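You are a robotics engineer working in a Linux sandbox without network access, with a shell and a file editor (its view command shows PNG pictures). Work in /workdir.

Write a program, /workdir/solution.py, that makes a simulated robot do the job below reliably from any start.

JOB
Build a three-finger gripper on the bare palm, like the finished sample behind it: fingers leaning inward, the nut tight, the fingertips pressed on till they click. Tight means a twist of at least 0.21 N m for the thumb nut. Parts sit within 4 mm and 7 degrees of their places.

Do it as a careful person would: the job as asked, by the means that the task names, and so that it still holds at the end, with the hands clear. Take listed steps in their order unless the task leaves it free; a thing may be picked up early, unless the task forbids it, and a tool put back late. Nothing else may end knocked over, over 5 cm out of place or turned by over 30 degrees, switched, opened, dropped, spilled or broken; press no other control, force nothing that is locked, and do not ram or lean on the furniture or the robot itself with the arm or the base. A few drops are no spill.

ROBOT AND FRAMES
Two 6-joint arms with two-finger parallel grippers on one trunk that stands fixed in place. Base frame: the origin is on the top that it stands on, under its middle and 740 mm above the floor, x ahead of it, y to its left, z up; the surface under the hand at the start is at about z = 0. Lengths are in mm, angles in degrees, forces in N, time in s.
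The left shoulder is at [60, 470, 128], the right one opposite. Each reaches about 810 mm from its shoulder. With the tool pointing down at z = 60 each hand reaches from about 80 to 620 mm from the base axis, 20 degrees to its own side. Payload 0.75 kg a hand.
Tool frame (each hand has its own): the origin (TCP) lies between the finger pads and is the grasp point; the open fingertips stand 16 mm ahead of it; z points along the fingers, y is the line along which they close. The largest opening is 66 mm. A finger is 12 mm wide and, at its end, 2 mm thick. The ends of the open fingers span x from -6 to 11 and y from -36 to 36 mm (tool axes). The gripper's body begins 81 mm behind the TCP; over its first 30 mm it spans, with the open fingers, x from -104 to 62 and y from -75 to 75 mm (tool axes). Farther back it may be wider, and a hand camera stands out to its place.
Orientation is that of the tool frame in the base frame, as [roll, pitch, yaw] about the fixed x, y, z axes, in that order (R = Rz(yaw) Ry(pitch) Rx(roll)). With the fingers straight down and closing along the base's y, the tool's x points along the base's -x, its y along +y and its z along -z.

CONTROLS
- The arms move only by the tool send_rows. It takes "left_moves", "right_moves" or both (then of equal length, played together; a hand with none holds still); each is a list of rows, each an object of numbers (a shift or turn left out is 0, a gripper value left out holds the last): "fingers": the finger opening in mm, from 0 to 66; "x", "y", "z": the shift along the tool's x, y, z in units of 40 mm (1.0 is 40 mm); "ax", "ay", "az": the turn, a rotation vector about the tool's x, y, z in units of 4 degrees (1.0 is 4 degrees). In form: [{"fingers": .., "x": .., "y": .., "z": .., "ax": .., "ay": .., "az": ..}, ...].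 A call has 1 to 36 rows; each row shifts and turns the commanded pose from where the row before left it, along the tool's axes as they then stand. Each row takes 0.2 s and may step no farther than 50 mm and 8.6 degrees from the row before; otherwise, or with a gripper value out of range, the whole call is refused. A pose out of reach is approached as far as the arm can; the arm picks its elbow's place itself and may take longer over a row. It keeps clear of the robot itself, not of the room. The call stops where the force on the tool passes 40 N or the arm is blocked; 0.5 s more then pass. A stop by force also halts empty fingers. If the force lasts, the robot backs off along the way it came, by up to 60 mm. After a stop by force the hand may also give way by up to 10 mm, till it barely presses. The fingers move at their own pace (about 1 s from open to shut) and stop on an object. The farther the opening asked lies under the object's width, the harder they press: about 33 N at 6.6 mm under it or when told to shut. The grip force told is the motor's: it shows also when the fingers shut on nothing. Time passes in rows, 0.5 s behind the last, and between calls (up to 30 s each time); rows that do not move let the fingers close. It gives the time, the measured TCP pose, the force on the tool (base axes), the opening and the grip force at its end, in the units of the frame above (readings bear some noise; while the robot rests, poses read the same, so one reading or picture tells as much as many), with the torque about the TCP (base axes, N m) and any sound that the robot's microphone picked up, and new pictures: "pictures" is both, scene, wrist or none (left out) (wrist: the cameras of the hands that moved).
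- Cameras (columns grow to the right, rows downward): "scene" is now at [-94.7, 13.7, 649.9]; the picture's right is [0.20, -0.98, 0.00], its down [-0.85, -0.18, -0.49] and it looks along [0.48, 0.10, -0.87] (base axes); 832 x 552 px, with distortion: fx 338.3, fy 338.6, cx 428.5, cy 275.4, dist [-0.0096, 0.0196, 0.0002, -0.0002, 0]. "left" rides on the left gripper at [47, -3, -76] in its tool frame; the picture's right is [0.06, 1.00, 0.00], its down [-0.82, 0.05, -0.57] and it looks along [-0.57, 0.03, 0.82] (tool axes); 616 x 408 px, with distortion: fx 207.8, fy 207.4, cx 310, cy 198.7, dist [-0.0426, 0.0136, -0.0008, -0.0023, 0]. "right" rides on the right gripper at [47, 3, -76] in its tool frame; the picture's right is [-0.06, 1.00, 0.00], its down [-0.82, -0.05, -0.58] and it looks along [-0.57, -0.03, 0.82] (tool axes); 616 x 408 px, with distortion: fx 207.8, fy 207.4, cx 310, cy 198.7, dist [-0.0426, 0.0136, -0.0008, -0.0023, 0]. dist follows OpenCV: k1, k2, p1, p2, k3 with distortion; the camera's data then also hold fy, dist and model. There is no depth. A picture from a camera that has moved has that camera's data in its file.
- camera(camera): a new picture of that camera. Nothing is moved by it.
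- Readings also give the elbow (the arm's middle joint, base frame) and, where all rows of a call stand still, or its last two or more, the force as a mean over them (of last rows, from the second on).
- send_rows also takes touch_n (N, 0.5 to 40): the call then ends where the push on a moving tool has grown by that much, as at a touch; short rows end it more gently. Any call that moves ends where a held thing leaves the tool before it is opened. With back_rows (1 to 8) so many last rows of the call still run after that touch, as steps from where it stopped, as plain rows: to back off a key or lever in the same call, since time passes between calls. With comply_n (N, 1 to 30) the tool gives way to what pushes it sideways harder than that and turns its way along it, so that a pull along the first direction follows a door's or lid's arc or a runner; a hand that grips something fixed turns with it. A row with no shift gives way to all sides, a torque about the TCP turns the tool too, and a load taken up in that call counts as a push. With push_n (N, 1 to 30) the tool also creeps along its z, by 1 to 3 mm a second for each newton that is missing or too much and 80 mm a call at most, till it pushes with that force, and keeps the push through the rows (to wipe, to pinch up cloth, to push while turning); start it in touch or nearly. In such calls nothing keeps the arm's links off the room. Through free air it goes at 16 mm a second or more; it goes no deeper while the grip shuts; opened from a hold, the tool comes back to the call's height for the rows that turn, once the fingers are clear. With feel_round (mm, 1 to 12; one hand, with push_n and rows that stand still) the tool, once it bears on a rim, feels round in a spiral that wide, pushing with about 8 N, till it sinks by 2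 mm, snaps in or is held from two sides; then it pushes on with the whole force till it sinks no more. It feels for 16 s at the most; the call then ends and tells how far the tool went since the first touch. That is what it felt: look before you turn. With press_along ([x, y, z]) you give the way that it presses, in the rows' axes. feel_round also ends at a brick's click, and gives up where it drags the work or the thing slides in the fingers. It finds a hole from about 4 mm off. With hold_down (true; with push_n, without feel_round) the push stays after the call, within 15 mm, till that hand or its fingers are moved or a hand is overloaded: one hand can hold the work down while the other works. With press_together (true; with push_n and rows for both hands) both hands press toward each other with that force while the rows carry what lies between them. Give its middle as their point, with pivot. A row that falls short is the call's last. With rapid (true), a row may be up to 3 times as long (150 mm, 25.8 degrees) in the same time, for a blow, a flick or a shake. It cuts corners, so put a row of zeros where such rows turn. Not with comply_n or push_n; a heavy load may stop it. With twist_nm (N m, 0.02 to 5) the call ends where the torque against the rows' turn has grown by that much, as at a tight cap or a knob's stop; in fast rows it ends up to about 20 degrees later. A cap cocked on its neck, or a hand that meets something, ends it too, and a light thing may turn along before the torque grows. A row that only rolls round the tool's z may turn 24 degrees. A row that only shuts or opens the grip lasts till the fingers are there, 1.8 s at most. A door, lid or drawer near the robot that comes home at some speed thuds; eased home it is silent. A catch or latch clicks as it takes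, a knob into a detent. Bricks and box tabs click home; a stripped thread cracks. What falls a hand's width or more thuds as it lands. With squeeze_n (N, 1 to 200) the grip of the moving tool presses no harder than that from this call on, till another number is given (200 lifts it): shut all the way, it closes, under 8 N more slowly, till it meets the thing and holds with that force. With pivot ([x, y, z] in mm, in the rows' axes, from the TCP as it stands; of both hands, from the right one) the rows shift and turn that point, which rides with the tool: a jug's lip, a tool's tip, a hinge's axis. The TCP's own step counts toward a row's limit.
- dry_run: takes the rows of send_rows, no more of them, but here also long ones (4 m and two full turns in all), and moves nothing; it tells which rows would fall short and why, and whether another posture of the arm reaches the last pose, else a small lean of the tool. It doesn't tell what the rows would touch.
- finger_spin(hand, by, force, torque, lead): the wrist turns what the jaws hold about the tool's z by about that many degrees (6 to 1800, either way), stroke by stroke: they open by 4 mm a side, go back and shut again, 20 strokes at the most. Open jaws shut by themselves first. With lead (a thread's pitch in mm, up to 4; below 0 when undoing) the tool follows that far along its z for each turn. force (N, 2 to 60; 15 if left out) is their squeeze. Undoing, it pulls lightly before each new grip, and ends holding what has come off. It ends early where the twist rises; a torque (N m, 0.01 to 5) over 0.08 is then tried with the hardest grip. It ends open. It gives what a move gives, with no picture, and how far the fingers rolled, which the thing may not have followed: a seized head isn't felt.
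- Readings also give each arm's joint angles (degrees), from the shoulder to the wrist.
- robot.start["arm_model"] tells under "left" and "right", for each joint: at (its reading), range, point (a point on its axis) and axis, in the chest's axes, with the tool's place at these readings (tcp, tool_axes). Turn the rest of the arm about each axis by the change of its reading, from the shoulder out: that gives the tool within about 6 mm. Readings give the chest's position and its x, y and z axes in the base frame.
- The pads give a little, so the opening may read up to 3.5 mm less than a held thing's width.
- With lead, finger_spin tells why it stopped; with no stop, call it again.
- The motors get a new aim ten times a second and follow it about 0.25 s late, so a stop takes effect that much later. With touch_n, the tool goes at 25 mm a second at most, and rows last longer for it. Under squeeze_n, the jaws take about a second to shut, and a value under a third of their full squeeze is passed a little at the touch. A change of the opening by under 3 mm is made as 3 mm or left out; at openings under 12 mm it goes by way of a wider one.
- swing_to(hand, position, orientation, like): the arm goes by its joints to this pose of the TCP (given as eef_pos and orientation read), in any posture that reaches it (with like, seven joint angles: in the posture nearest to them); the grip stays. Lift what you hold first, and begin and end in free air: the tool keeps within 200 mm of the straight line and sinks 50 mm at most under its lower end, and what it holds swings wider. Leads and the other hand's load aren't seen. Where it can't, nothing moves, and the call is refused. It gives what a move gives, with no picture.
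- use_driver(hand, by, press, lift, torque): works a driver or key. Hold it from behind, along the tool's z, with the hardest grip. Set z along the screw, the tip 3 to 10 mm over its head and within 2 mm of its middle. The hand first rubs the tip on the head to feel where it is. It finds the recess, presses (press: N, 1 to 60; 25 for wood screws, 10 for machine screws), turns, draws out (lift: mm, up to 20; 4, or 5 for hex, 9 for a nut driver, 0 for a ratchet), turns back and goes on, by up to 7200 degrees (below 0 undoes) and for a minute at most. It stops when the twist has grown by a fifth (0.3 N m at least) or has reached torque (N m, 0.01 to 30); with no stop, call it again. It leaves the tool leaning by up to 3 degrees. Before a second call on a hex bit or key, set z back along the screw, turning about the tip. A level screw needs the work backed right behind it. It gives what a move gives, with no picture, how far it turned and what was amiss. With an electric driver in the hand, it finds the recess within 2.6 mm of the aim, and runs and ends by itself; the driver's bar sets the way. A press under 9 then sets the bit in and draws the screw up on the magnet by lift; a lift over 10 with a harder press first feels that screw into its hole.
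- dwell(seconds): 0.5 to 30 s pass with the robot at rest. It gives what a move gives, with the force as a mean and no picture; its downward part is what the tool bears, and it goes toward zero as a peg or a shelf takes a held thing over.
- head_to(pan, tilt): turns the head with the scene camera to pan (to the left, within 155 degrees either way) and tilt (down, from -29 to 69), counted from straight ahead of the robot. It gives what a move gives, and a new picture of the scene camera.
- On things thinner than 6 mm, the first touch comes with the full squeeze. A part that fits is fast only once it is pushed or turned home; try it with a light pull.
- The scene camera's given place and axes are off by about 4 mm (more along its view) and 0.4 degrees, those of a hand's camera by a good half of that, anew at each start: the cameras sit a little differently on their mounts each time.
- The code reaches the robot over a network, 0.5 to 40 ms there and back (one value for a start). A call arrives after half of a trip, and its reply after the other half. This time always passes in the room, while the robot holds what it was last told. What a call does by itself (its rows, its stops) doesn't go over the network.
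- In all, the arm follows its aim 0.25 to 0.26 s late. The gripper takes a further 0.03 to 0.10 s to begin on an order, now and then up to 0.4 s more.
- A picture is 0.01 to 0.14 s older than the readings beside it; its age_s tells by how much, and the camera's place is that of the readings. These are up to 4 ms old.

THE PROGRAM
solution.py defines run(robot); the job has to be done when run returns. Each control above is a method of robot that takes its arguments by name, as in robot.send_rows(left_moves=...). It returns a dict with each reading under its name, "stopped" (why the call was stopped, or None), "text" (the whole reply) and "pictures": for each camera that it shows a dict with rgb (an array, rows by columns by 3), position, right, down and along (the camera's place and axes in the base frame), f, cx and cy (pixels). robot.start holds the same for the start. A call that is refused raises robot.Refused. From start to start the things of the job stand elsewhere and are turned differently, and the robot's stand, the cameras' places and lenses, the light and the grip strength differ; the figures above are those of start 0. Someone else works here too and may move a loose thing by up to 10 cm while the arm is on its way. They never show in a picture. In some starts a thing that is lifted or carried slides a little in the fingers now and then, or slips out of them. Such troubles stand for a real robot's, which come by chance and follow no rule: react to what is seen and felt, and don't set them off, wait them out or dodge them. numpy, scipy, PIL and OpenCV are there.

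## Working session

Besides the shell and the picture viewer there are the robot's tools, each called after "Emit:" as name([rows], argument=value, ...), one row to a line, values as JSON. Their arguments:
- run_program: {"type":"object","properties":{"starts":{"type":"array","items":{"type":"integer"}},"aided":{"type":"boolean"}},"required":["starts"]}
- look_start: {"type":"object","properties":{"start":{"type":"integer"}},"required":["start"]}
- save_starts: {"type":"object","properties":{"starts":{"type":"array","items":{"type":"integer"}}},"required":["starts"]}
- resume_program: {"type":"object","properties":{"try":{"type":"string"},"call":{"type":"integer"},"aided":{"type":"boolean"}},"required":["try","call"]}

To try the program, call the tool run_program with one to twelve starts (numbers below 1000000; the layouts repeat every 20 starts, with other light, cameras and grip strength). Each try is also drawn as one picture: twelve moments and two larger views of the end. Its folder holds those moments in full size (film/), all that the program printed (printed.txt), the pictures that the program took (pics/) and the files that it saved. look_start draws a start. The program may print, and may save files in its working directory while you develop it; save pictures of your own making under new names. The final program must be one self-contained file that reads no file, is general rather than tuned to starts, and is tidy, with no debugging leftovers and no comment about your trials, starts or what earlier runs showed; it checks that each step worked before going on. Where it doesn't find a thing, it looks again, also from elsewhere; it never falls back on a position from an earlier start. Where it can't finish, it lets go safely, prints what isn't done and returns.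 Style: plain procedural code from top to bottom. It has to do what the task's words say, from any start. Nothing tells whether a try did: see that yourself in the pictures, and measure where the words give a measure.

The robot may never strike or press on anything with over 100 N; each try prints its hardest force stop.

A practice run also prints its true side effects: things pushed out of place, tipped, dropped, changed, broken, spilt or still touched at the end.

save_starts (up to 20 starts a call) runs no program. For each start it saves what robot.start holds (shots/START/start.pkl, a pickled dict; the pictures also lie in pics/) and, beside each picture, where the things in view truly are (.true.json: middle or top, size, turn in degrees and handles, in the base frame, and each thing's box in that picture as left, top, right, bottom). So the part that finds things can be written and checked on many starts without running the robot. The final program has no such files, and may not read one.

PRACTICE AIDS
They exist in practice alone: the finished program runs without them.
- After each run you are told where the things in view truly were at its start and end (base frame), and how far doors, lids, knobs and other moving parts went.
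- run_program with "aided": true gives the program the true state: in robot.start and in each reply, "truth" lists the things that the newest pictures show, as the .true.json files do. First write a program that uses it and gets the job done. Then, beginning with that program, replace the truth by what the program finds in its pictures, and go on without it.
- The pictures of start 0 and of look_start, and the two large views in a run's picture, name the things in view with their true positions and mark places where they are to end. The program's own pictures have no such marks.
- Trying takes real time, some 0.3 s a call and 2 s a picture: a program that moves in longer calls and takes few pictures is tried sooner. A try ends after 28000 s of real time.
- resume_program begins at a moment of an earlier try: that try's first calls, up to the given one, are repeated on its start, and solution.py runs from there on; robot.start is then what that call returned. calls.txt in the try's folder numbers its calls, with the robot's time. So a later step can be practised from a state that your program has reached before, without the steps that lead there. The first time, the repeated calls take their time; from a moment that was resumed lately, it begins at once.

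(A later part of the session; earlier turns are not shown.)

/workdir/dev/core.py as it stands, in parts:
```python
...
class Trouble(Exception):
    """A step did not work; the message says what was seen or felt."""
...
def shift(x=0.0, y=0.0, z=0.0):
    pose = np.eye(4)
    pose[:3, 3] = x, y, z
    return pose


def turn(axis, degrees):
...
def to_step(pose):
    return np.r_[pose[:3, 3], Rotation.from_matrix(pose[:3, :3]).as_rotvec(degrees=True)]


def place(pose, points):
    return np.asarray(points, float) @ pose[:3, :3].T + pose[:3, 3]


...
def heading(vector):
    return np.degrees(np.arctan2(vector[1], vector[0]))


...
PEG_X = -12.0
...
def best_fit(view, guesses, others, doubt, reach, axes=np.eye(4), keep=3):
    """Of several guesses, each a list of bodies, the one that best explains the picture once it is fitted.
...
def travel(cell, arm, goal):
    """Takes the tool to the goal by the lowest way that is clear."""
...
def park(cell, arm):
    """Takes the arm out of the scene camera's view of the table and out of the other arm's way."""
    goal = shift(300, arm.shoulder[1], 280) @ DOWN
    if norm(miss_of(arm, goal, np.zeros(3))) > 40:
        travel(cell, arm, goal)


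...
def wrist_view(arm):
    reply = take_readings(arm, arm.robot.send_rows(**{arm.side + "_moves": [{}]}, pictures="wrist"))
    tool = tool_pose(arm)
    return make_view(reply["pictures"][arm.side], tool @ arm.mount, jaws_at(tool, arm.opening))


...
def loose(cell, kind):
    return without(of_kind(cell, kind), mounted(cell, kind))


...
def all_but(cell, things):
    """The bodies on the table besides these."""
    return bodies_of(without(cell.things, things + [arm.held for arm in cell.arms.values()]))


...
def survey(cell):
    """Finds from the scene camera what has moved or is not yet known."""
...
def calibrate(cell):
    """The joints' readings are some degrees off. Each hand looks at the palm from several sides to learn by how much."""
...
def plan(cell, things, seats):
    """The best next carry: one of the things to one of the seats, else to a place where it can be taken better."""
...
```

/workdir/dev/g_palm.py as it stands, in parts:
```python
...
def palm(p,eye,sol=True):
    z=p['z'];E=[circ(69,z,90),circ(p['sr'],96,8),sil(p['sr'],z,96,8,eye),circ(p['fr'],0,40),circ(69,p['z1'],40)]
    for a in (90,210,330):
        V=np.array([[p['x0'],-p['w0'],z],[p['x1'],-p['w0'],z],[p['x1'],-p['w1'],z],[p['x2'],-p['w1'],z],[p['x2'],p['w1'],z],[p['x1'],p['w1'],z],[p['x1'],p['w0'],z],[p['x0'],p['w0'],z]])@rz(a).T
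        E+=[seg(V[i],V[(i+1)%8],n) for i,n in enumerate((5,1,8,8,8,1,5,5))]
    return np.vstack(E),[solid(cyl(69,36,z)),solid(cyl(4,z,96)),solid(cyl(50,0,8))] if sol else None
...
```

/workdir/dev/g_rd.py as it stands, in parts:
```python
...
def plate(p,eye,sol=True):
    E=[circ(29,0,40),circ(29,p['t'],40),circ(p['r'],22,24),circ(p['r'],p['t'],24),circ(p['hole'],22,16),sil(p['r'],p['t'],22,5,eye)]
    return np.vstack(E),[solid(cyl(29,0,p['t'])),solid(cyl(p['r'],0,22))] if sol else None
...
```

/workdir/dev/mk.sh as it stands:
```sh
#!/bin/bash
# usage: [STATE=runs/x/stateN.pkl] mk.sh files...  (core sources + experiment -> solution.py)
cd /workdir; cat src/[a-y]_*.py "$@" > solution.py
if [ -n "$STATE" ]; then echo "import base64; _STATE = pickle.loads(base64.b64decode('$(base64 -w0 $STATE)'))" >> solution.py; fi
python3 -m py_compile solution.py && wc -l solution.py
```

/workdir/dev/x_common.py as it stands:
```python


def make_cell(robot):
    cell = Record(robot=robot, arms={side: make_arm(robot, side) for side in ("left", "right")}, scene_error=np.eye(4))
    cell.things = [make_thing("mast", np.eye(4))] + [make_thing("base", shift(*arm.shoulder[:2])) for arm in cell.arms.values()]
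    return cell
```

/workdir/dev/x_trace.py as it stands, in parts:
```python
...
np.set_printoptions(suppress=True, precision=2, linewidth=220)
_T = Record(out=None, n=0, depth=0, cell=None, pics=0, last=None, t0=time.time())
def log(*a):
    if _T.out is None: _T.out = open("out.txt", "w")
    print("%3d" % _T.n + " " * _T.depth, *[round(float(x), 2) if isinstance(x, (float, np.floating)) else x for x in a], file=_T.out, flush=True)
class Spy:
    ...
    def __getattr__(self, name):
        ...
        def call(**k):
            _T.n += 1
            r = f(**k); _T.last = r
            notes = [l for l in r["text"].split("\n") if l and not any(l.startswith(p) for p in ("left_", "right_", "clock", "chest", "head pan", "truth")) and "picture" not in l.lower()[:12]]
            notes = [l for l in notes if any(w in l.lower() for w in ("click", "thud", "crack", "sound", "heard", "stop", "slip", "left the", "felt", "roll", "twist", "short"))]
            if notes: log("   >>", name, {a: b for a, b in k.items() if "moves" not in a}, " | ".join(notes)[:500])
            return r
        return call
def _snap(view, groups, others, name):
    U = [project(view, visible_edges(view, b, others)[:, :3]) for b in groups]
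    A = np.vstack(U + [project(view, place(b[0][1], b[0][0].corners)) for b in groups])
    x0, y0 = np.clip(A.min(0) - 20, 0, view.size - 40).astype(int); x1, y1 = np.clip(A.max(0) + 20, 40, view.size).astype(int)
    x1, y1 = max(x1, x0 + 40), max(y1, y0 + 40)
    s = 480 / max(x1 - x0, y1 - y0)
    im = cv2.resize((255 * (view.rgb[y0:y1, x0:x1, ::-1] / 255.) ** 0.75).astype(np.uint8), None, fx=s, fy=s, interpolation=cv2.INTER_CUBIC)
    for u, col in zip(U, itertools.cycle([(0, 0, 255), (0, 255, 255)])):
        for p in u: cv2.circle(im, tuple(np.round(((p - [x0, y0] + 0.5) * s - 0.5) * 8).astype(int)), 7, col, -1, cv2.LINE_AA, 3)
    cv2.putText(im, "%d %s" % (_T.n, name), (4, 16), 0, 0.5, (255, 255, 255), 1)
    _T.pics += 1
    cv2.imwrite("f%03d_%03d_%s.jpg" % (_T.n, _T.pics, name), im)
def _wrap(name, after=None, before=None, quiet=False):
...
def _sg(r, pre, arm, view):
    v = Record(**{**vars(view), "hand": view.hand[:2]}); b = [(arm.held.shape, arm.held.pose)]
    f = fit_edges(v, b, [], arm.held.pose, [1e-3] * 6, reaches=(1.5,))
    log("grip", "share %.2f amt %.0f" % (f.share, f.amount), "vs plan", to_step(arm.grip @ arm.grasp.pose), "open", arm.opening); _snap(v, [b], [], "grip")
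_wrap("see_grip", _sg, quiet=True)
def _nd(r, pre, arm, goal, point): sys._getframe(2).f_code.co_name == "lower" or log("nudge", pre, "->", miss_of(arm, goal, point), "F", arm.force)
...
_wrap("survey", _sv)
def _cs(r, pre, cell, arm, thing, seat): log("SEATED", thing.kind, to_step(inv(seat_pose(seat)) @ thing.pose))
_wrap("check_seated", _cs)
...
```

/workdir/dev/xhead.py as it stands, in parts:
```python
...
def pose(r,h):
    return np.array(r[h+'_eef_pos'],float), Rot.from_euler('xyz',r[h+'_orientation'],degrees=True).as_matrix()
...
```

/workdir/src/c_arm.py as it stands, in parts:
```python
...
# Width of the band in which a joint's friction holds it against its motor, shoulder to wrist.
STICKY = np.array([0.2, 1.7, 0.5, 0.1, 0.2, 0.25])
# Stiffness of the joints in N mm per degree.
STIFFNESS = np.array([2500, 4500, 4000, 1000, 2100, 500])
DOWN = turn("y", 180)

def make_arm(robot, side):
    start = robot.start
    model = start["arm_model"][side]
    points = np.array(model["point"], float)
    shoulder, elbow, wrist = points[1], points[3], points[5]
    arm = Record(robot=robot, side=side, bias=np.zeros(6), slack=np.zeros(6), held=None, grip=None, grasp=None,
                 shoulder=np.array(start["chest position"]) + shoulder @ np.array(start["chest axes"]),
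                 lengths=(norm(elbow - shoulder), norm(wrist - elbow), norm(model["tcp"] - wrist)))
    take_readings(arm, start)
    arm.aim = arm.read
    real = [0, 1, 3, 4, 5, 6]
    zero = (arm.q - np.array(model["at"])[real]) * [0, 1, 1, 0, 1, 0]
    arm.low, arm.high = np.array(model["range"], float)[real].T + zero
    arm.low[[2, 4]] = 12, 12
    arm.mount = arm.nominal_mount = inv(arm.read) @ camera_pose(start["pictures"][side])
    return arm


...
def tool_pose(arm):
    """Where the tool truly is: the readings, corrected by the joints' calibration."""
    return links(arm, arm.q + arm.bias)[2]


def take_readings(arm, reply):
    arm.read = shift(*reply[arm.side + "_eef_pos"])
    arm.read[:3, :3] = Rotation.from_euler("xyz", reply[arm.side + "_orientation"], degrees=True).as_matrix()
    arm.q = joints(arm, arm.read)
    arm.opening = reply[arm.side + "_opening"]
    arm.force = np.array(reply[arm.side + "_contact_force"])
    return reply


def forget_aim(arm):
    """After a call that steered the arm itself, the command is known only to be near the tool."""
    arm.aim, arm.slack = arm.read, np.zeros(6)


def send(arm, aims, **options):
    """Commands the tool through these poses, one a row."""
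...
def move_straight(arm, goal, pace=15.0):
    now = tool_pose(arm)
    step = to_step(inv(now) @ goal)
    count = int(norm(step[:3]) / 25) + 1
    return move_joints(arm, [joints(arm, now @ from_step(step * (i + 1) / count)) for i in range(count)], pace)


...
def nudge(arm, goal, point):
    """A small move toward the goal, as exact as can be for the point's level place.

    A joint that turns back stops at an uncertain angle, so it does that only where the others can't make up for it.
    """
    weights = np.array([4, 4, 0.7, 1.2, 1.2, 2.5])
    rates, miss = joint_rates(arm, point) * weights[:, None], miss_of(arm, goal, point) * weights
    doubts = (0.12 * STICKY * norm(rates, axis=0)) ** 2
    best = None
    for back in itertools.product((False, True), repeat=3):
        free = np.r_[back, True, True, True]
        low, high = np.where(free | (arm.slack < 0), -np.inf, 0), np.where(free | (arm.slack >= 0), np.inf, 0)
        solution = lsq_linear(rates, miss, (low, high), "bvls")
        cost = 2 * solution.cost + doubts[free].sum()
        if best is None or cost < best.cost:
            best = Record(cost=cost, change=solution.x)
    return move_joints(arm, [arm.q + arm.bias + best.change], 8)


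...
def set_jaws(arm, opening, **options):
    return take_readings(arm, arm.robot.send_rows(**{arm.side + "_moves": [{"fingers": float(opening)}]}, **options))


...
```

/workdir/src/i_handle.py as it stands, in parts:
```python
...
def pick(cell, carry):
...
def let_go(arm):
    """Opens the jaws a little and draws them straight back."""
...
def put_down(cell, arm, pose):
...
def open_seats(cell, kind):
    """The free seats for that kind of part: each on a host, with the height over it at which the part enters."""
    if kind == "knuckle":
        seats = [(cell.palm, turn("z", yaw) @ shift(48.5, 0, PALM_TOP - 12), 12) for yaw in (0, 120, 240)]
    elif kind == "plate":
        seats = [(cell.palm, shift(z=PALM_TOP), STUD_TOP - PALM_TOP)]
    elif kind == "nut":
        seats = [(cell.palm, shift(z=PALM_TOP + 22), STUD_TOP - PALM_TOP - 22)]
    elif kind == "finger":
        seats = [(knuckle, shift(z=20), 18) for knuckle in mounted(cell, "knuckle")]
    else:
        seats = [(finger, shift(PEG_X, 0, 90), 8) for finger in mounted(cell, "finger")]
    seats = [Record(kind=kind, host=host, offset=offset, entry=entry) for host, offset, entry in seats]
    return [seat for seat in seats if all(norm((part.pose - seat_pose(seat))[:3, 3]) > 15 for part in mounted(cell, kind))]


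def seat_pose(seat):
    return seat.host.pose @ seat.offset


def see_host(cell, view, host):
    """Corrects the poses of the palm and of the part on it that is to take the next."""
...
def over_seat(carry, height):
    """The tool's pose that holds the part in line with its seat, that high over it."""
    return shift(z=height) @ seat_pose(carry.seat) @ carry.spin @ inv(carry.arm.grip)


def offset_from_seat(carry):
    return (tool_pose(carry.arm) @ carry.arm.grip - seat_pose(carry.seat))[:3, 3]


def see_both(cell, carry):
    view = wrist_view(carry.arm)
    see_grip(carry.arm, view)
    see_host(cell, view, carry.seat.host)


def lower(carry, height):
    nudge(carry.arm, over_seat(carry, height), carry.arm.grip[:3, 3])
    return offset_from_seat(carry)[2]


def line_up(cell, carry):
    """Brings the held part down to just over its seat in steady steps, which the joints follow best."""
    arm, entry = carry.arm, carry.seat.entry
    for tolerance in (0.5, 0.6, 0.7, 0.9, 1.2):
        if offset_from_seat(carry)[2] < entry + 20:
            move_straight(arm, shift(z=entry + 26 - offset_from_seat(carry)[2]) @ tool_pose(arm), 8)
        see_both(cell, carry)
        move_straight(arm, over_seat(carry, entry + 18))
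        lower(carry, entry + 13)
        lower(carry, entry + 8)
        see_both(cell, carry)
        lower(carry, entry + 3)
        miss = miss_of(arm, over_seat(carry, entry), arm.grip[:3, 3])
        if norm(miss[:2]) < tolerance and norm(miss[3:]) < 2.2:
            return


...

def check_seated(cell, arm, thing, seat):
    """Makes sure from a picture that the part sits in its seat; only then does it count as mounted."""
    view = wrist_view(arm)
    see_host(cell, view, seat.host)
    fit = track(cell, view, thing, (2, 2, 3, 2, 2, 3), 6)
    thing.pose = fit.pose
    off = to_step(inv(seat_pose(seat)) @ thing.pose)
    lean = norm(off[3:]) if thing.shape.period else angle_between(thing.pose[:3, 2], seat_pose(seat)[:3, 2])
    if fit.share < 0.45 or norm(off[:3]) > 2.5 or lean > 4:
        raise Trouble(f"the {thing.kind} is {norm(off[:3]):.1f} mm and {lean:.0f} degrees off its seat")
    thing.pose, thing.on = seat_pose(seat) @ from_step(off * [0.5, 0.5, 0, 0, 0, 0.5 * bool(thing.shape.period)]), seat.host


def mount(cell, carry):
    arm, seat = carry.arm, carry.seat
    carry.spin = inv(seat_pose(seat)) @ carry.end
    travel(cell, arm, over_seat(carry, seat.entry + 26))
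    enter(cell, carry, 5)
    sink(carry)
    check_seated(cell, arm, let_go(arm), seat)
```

View /tmp/a.png

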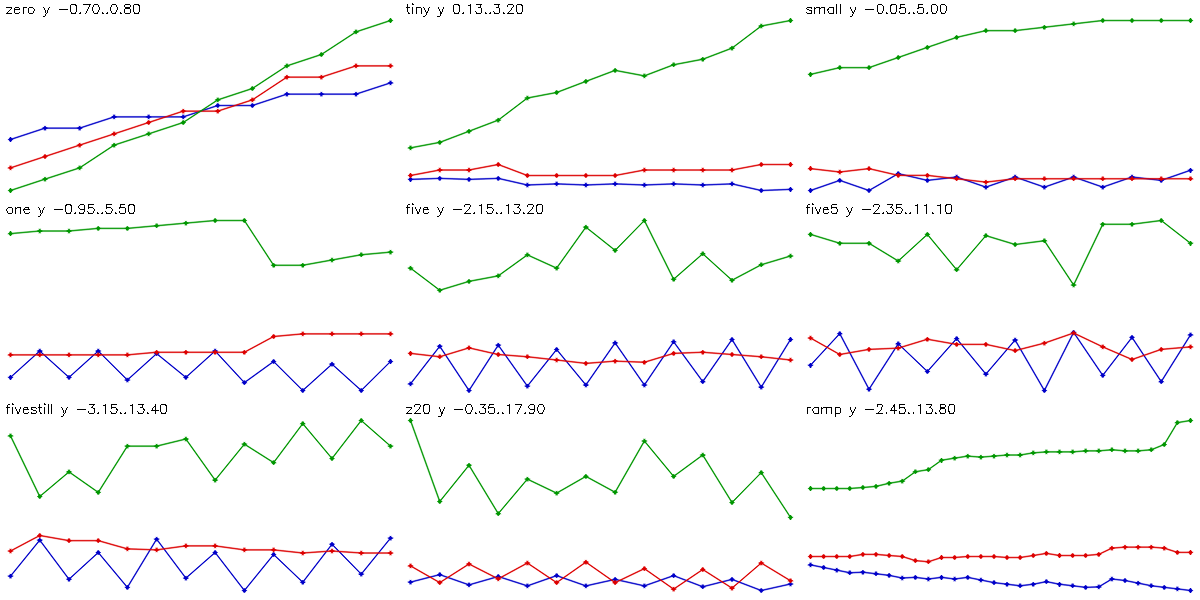

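```bash
cd /workdir && python3 - <<'EOF'
p='src/c_arm.py'; s=open(p).read()
s=s.replace("STICKY = np.array([0.2, 1.7, 0.5, 0.1, 0.2, 0.25])","STICKY = np.array([0.3, 2.0, 0.7, 0.1, 0.3, 0.4])")
s=s.replace('''# Stiffness of the joints in N mm per degree.
STIFFNESS = np.array([2500, 4500, 4000, 1000, 2100, 500])
''','')
s=s.replace("weights = np.array([4, 4, 0.7, 1.2, 1.2, 2.5])","weights = np.array([4, 4, 1.2, 2, 2, 2.5])")
s=s.replace('''    doubts = (0.12 * STICKY * norm(rates, axis=0)) ** 2
''','')
s=s.replace("cost = 2 * solution.cost + doubts[free].sum()","cost = 2 * solution.cost + np.dot(back, (3, 14, 10))")
s=s.replace('''    arm.force = np.array(reply[arm.side + "_contact_force"])
''','''    arm.force = np.array(reply[arm.side + "_contact_force"])
    arm.clicked = arm.clicked or any(sound in str(reply.get("heard")) for sound in ("snap", "click"))
''')
s=s.replace("held=None, grip=None, grasp=None,","held=None, grip=None, grasp=None, clicked=False,")
open(p,'w').write(s)

p='src/i_handle.py'; s=open(p).read()
s=s.replace("seats = [(finger, shift(PEG_X, 0, 90), 8)","seats = [(finger, shift(PEG_X, 0, 89), 9)")
a=s.index("def line_up("); b=s.index("def check_seated(")
s=s[:a]+'''def line_up(cell, carry, aside):
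    """Brings the held part down to just over its seat in steady steps, which the joints follow best."""
    arm, entry = carry.arm, carry.seat.entry
    carry.aside = aside
    if offset_from_seat(carry)[2] < entry + 20:
        move_straight(arm, shift(z=entry + 26 - offset_from_seat(carry)[2]) @ tool_pose(arm), 8)
    see_both(cell, carry)
    move_straight(arm, over_seat(carry, entry + 26))
    move_straight(arm, over_seat(carry, entry + 17))
    for _ in range(3):
        if offset_from_seat(carry)[2] > entry + 10:
            lower(carry, max(entry + 7, offset_from_seat(carry)[2] - 6))
    see_both(cell, carry)
    lower(carry, entry + 3)
    if norm(offset_from_seat(carry)[:2] - aside) > 0.8:
        lower(carry, min(offset_from_seat(carry)[2], entry + 3) - 1)


def enter(cell, carry, depth):
    """Lowers the held part that far into or onto its seat.

    On the rim it is shifted under a light push; if that fails, it is lifted and lined up anew, at last a little aside.
    """
    arm, entry = carry.arm, carry.seat.entry
    for aside in ((0, 0), (0, 0), (0, 0), (1, 0), (-0.5, 0.9), (-0.5, -0.9), (-1, 0), (0.5, -0.9), (0.5, 0.9)):
        line_up(cell, carry, np.array(aside))
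        free, touches = min(arm.force[2], 3), 0
        for _ in range(8):
            push = arm.force[2] - free
            touches += push > 4
            if push > 14 or touches > 3:
                break
            if lower(carry, offset_from_seat(carry)[2] - np.clip(4.5 - 0.7 * push, -1, 4.5)) < entry - depth:
                return
    raise Trouble(f"the {carry.seat.kind} does not go in")


def sink(carry):
    """Lowers a part that has entered till it bears on its seat."""
    for _ in range(10):
        height = lower(carry, offset_from_seat(carry)[2] - 6)
        if height < 0 or carry.arm.force[2] > (8 if height < 2 else 14):
            break


def press_on(cell, carry):
    """Pushes the held tip onto its peg till it clicks."""
    arm = carry.arm
    line_up(cell, carry, np.zeros(2))
    arm.clicked = False
    for _ in range(14):
        lower(carry, offset_from_seat(carry)[2] - 4)
        if arm.clicked or arm.force[2] > 28:
            break


def centre_on_nut(cell, arm, nut, seat):
    """Looks at the nut on its stud and sets the open jaws round it. Returns its height over the seat."""
    set_jaws(arm, 44)
    move_straight(arm, shift(z=seat_pose(seat)[2, 3] + 50 - tool_pose(arm)[2, 3]) @ tool_pose(arm), 8)
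    view = wrist_view(arm)
    see_host(cell, view, cell.palm)
    guesses = [[(nut.shape, seat_pose(seat) @ shift(z=height))] for height in range(0, 16, 3)]
    fit = best_fit(view, guesses, all_but(cell, [nut]), (0.3, 0.3, 2, 0.5, 0.5, 1), 2)
    if fit.share < 0.4 or fit.cover < 0.5:
        raise Trouble("the nut is not on the stud")
    nut.pose = fit.pose
    height = (nut.pose - seat_pose(seat))[2, 3]
    goal = shift(*seat_pose(seat)[:3, 3]) @ shift(z=height + 18) @ turn("z", heading(seat_pose(seat)[:3, 3] - arm.shoulder)) @ DOWN
    move_straight(arm, shift(z=24) @ goal)
    move_straight(arm, shift(z=13) @ goal)
    nudge(arm, shift(z=6) @ goal, np.zeros(3))
    nudge(arm, goal, np.zeros(3))
    return height


def spin_down(cell, arm, nut, seat):
    """Runs the nut down its thread till it bears on the plate."""
    for _ in range(8):
        height = centre_on_nut(cell, arm, nut, seat)
        reply = take_readings(arm, arm.robot.finger_spin(hand=arm.side, by=900, force=15, torque=0.3, lead=1.5))
        forget_aim(arm)
        if reply["stopped"] and height < 6:
            return
    raise Trouble("the nut does not run down")


'''+s[b:]
s=s.replace("return shift(z=height) @ seat_pose(carry.seat)","return shift(*carry.aside, height) @ seat_pose(carry.seat)")
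a=s.index("def mount(")
s=s[:a]+'''def mount(cell, carry):
    arm, seat = carry.arm, carry.seat
    carry.spin, carry.aside = inv(seat_pose(seat)) @ carry.end, np.zeros(2)
    travel(cell, arm, over_seat(carry, seat.entry + 26))
    if seat.kind == "tip":
        press_on(cell, carry)
    elif seat.kind == "nut":
        enter(cell, carry, 4)
    else:
        enter(cell, carry, 5)
        sink(carry)
    thing = let_go(arm)
    if seat.kind == "nut":
        spin_down(cell, arm, thing, seat)
        tighten(cell, arm, thing, seat)
    check_seated(cell, arm, thing, seat)
'''
open(p,'w').write(s)

p='dev/x_trace.py'; s=open(p).read()
s=s.replace('''            r = f(**k); _T.last = r
''','''            r = f(**k); _T.last = r
            if r.get("pictures") and r.get("truth"): _T.truth = r["truth"]["things"] if isinstance(r["truth"], dict) else r["truth"]
            if "heard" in r["text"] and not _T.keys: _T.keys = 1; log("keys", [(a, b) for a, b in r.items() if "heard" in a or "sound" in a])
''')
s=s.replace("pics=0, last=None,","pics=0, last=None, truth=[], keys=0,")
s=s.replace('''def _snap(''','''_KIND = {'gripper palm': 'palm', 'clamp plate': 'plate', 'knuckle': 'knuckle', 'gripper finger': 'finger', 'thumb nut': 'nut', 'rubber fingertip': 'tip', 'finger holder': 'holder'}
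_MID = {'palm': (0, 0, 48), 'plate': (0, 0, 11), 'knuckle': (-8, 0, 19), 'finger': (-3.5, 0, 49), 'nut': (0, 0, 7.5), 'tip': (0, 0, 13.5), 'holder': (0, 0, 12)}
def true_of(thing):
    m = place(thing.pose, _MID[thing.kind])
    c = [t for t in _T.truth if _KIND.get(t["name"]) == thing.kind]
    return min(c, key=lambda t: norm(np.array(t["centre"]) - m)) if c else None
def err_of(thing):
    t = true_of(thing)
    return place(thing.pose, _MID[thing.kind]) - t["centre"] if t else np.full(3, np.nan)
def _snap(''')
s=s.replace('''"vs plan", to_step(arm.grip @ arm.grasp.pose), "open", arm.opening);''','''"change", to_step(arm.grip @ inv(pre))[[0, 2, 4]], "vs plan", to_step(arm.grip @ arm.grasp.pose), "open", arm.opening);''')
s=s.replace('''_wrap("see_grip", _sg, quiet=True)''','''_wrap("see_grip", _sg, lambda arm, view: arm.grip, quiet=True)
def _sb(r, pre, cell, carry):
    if _T.truth:
        R = tool_pose(carry.arm)[:3, :3].T
        log("relerr", carry.seat.kind, R @ (err_of(carry.arm.held) - err_of(carry.seat.host)), "host", R @ err_of(carry.seat.host))
_wrap("see_both", _sb, quiet=True)
_wrap("centre_on_nut", lambda r, pre, cell, arm, nut, seat: log("nut height", r, "tool", (tool_pose(arm) - seat_pose(seat))[:3, 3], "palm", cell.palm.pose[:2, 3], heading(cell.palm.pose[:2, 0]), true_of(nut)), quiet=True)''')
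s=s.replace('''log("SEATED", thing.kind, to_step(inv(seat_pose(seat)) @ thing.pose))''','''log("SEATED", thing.kind, true_of(thing) and (true_of(thing)["centre"], true_of(thing)["tilt"]))''')
open(p,'w').write(s)
EOF
cat > dev/x_all.py <<'EOF'


def tighten(cell, arm, nut, seat):
    centre_on_nut(cell, arm, nut, seat)
    def truth():
        r = take_readings(arm, arm.robot.send_rows(**{arm.side + "_moves": [{}, {}, {}]}, pictures="wrist"))
        return r
    send(arm, [arm.aim @ turn("z", 3)]); r = truth(); log("free", r[arm.side + "_moment"][2])
    set_jaws(arm, 0, squeeze_n=200)
    for k in range(10):
        send(arm, [arm.aim @ turn("z", 2)]); r = truth()
        log("turn", r[arm.side + "_moment"][2], "q", arm.q[5], "nut", true_of(nut) and true_of(nut)["yaw"], "palm", true_of(cell.palm) and true_of(cell.palm)["yaw"])
        if abs(r[arm.side + "_moment"][2]) > 0.6: break
    set_jaws(arm, 44)
    move_straight(arm, shift(z=35) @ tool_pose(arm), 8)
    nut.pose = seat_pose(seat)


def run(robot):
    cell = make_cell(robot)
    survey(cell)
    calibrate(cell)
    troubles = 0
    for kind in ("knuckle", "plate", "nut", "finger", "tip"):
        while open_seats(cell, kind) and troubles < 5:
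            try:
                carry = plan(cell, loose(cell, kind), open_seats(cell, kind))
                for arm in cell.arms.values():
                    if arm is not carry.arm: park(cell, arm)
                pick(cell, carry)
                if carry.seat: mount(cell, carry)
                else: put_down(cell, carry.arm, carry.end)
            except Trouble as e:
                print(e); troubles += 1
                if any(a.held for a in cell.arms.values()): return
                survey(cell)
    for arm in cell.arms.values(): park(cell, arm)
EOF
dev/mk.sh dev/x_common.py dev/x_all.py dev/x_trace.py
cat > dev/sum.py <<'EOF'
#!/usr/bin/env python3
"""compact summary of out.txt files: sum.py runs/015* [-v kind]"""
import sys,re
args=sys.argv[1:]
for d in args:
    print('==',d); line=''
    def flush():
        global line
        if line: print(line)
        line=''
    for l in open(d+'/out.txt'):
        w=l.split()
        if len(w)<2: continue
        k=w[1]
        if k=='plan':
            flush(); line='%s %s %s p%s %s'%(w[0],w[2],w[3][0],w[5],'RELAY ' if 'RELAY' in l else '')
        elif k=='line_up': line+=' |'
        elif k=='lower':
            a=[float(x) for x in re.findall(r'-?\d+\.?\d*',l.split('at')[1])]
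            line+=' %.0f'%a[2]+('/%.1f'%(a[0]**2+a[1]**2)**.5 if (a[0]**2+a[1]**2)>0.8**2 else '')+('(%.0fN)'%a[8] if a[8]>6 else '')
        elif k=='SEATED': line+=' OK'
        elif k=='>>': line+=' <%s>'%l.split('}')[-1].strip()[:70]
        elif k=='TROUBLE': line+=' !!%s '%w[0]+' '.join(w[3:])
        elif k=='nut': line+=' h%s'%w[3]
        elif k in('END','TIGHT'): flush(); print(l.strip())
    flush()
EOF
chmod +x dev/sum.py
```

```text
1500 solution.py
```

Emit:
run_program(starts=[1,2,14,17], aided=true)

```text
start 1: the program did not end by itself; ended at 29919 s after 19285 calls; force stops 0; side effects: none; picture: runs/015_start1/film.png
truly, at the start (base frame, mm): gripper palm middle [241.0, -92.0, 48.0], turned 120.0 degrees; clamp plate middle [455.0, -58.0, 11.0], turned -71.0 degrees; knuckle middle [344.0, 163.0, 19.0], turned -106.0 degrees; gripper finger middle [334.0, -241.0, 55.0], turned -69.0 degrees; knuckle middle [433.0, 30.0, 19.0], turned 96.0 degrees; gripper finger middle [354.0, -293.0, 55.0], turned -69.0 degrees; knuckle middle [91.0, 102.0, 19.0], turned 15.0 degrees; gripper finger middle [373.0, -344.0, 55.0], turned -69.0 degrees; thumb nut middle [396.0, 144.0, 8.0], turned -7.0 degrees; rubber fingertip middle [176.0, -236.0, 14.0], turned -77.0 degrees; rubber fingertip middle [196.0, -346.0, 14.0], turned -103.0 degrees; rubber fingertip middle [133.0, -321.0, 14.0], turned -84.0 degrees; finger holder middle [355.0, -296.0, 12.0], turned -69.0 degrees; calculator middle [640.0, 440.0, 10.0], turned -91.0 degrees
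truly, at the end (base frame, mm): gripper palm middle [242.0, -92.0, 48.0], turned 120.0 degrees; clamp plate middle [241.0, -91.0, 69.0], turned -73.0 degrees; knuckle middle [207.0, -111.0, 65.0], turned -150.0 degrees; gripper finger middle [334.0, -241.0, 55.0], turned -69.0 degrees; knuckle middle [242.0, -52.0, 65.0], turned 90.0 degrees; gripper finger middle [354.0, -293.0, 55.0], turned -69.0 degrees; knuckle middle [276.0, -112.0, 65.0], turned -30.0 degrees; gripper finger middle [373.0, -344.0, 55.0], turned -69.0 degrees; thumb nut middle [369.0, -1.0, 8.0], turned -44.0 degrees; rubber fingertip middle [176.0, -236.0, 14.0], turned -77.0 degrees; rubber fingertip middle [196.0, -346.0, 14.0], turned -103.0 degrees; rubber fingertip middle [133.0, -321.0, 14.0], turned -84.0 degrees; finger holder middle [355.0, -296.0, 12.0], turned -69.0 degrees; safety goggles middle [640.0, -640.0, 37.0], turned -77.0 degrees
the plate is not where it was seen

start 2: the program ran to its end; ended at 675 s after 281 calls; force stops 0; side effects: grip nut is still touched; grip nut does not stay where it was left; grip clamp does not stay where it was left; grip palm does not stay where it was left; grip knuckle does not stay where it was left; grip knuckle does not stay where it was left; picture: runs/015_start2/film.png
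truly, at the start (base frame, mm): gripper palm middle [269.0, -64.0, 48.0], turned -94.0 degrees; clamp plate middle [436.0, 101.0, 11.0], turned 141.0 degrees; knuckle middle [429.0, 182.0, 19.0], turned -47.0 degrees; gripper finger middle [489.0, -68.0, 55.0], turned -87.0 degrees; knuckle middle [388.0, 9.0, 19.0], turned -123.0 degrees; gripper finger middle [492.0, -123.0, 55.0], turned -87.0 degrees; knuckle middle [268.0, 321.0, 19.0], turned -96.0 degrees; gripper finger middle [495.0, -178.0, 55.0], turned -87.0 degrees; thumb nut middle [329.0, 127.0, 8.0], turned -44.0 degrees; rubber fingertip middle [134.0, -132.0, 14.0], turned 37.0 degrees; rubber fingertip middle [201.0, -240.0, 14.0], turned 15.0 degrees; rubber fingertip middle [137.0, -274.0, 14.0], turned -90.0 degrees; finger holder middle [492.0, -127.0, 12.0], turned -87.0 degrees
truly, at the end (base frame, mm): gripper palm middle [272.0, -94.0, 67.0], turned -138.0 degrees; clamp plate middle [273.0, -92.0, 88.0], turned 81.0 degrees; knuckle middle [300.0, -122.0, 86.0], turned -48.0 degrees; gripper finger middle [489.0, -68.0, 55.0], turned -87.0 degrees; knuckle middle [234.0, -101.0, 86.0], turned -168.0 degrees; knuckle middle [285.0, -55.0, 80.0], turned 72.0 degrees; gripper finger middle [495.0, -178.0, 55.0], turned -87.0 degrees; thumb nut middle [274.0, -90.0, 106.0], turned -149.0 degrees; rubber fingertip middle [134.0, -132.0, 14.0], turned 37.0 degrees; rubber fingertip middle [201.0, -240.0, 14.0], turned 15.0 degrees; rubber fingertip middle [137.0, -274.0, 14.0], turned -90.0 degrees; finger holder middle [492.0, -127.0, 12.0], turned -87.0 degrees
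the knuckle is 2.6 mm and 1 degrees off its seat
no grasp brings the nut to its place
no grasp brings the nut to its place
the palm is not where it was seen
the right arm stopped short: stopped in row 5 (right hand): the arm was blocked; the commanded pose is now the measured one

start 14: the program ran to its end; ended at 891 s after 342 calls; force stops 0; side effects: grip finger is still touched; picture: runs/015_start14/film.png
truly, at the start (base frame, mm): gripper palm middle [293.0, 17.0, 48.0], turned -66.0 degrees; clamp plate middle [253.0, 284.0, 11.0], turned -88.0 degrees; knuckle middle [1.0, 185.0, 19.0], turned -78.0 degrees; gripper finger middle [320.0, -153.0, 55.0], turned -88.0 degrees; knuckle middle [355.0, 431.0, 19.0], turned -145.0 degrees; gripper finger middle [323.0, -208.0, 55.0], turned -88.0 degrees; knuckle middle [167.0, 34.0, 19.0], turned -100.0 degrees; gripper finger middle [325.0, -263.0, 55.0], turned -88.0 degrees; thumb nut middle [347.0, 226.0, 8.0], turned -86.0 degrees; rubber fingertip middle [202.0, -104.0, 14.0], turned -95.0 degrees; rubber fingertip middle [248.0, -172.0, 14.0], turned -21.0 degrees; rubber fingertip middle [108.0, -151.0, 14.0], turned -152.0 degrees; finger holder middle [323.0, -212.0, 12.0], turned -88.0 degrees; safety goggles middle [590.0, -490.0, 37.0], turned -77.0 degrees
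truly, at the end (base frame, mm): gripper palm middle [271.0, 25.0, 48.0], turned -84.0 degrees; clamp plate middle [271.0, 25.0, 69.0], turned -126.0 degrees; knuckle middle [247.0, 57.0, 65.0], turned 126.0 degrees; gripper finger middle [252.0, -16.0, 115.0], turned -114.0 degrees; knuckle middle [311.0, 30.0, 65.0], turned 6.0 degrees; gripper finger middle [322.0, -208.0, 89.0], turned -88.0 degrees; knuckle middle [254.0, -12.0, 65.0], turned -114.0 degrees; gripper finger middle [324.0, -263.0, 55.0], turned -88.0 degrees; thumb nut middle [271.0, 25.0, 87.0], turned 153.0 degrees; rubber fingertip middle [202.0, -104.0, 14.0], turned -95.0 degrees; rubber fingertip middle [248.0, -172.0, 14.0], turned -21.0 degrees; rubber fingertip middle [108.0, -151.0, 14.0], turned -152.0 degrees; finger holder middle [322.0, -211.0, 12.0], turned -88.0 degrees; safety goggles middle [590.0, -490.0, 37.0], turned -77.0 degrees; calculator middle [590.0, 590.0, 10.0], turned -91.0 degrees
the finger is 3.4 mm and 2 degrees off its seat
the right arm has no clear way

start 17: the program ran to its end; ended at 287 s after 171 calls; force stops 0; side effects: none; picture: runs/015_start17/film.png
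truly, at the start (base frame, mm): gripper palm middle [269.0, -121.0, 48.0], turned -65.0 degrees; clamp plate middle [294.0, 171.0, 11.0], turned -63.0 degrees; knuckle middle [256.0, 61.0, 19.0], turned -59.0 degrees; gripper finger middle [393.0, -257.0, 55.0], turned -94.0 degrees; knuckle middle [421.0, -6.0, 19.0], turned -144.0 degrees; gripper finger middle [390.0, -312.0, 55.0], turned -94.0 degrees; knuckle middle [195.0, 20.0, 19.0], turned -115.0 degrees; gripper finger middle [386.0, -367.0, 55.0], turned -94.0 degrees; thumb nut middle [332.0, 36.0, 8.0], turned -25.0 degrees; rubber fingertip middle [323.0, -243.0, 14.0], turned -65.0 degrees; rubber fingertip middle [316.0, -292.0, 14.0], turned -91.0 degrees; rubber fingertip middle [95.0, -325.0, 14.0], turned -72.0 degrees; finger holder middle [389.0, -316.0, 12.0], turned -94.0 degrees; calculator middle [590.0, 440.0, 10.0], turned -91.0 degrees
truly, at the end (base frame, mm): gripper palm middle [269.0, -121.0, 48.0], turned -65.0 degrees; clamp plate middle [294.0, 171.0, 11.0], turned -63.0 degrees; knuckle middle [236.0, -98.0, 65.0], turned 145.0 degrees; gripper finger middle [393.0, -257.0, 55.0], turned -94.0 degrees; knuckle middle [305.0, -105.0, 65.0], turned 25.0 degrees; gripper finger middle [390.0, -312.0, 55.0], turned -94.0 degrees; knuckle middle [266.0, -161.0, 65.0], turned -96.0 degrees; gripper finger middle [386.0, -367.0, 55.0], turned -94.0 degrees; thumb nut middle [332.0, 36.0, 8.0], turned -25.0 degrees; rubber fingertip middle [323.0, -243.0, 14.0], turned -65.0 degrees; rubber fingertip middle [316.0, -292.0, 14.0], turned -91.0 degrees; rubber fingertip middle [95.0, -325.0, 14.0], turned -72.0 degrees; finger holder middle [389.0, -316.0, 12.0], turned -94.0 degrees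; safety goggles middle [590.0, -640.0, 37.0], turned -77.0 degrees; calculator middle [590.0, 440.0, 10.0], turned -91.0 degrees
the plate is not where it was seen
the plate is not where it was seen
the plate is not where it was seen
the plate is not where it was seen
the plate is not where it was seen
```

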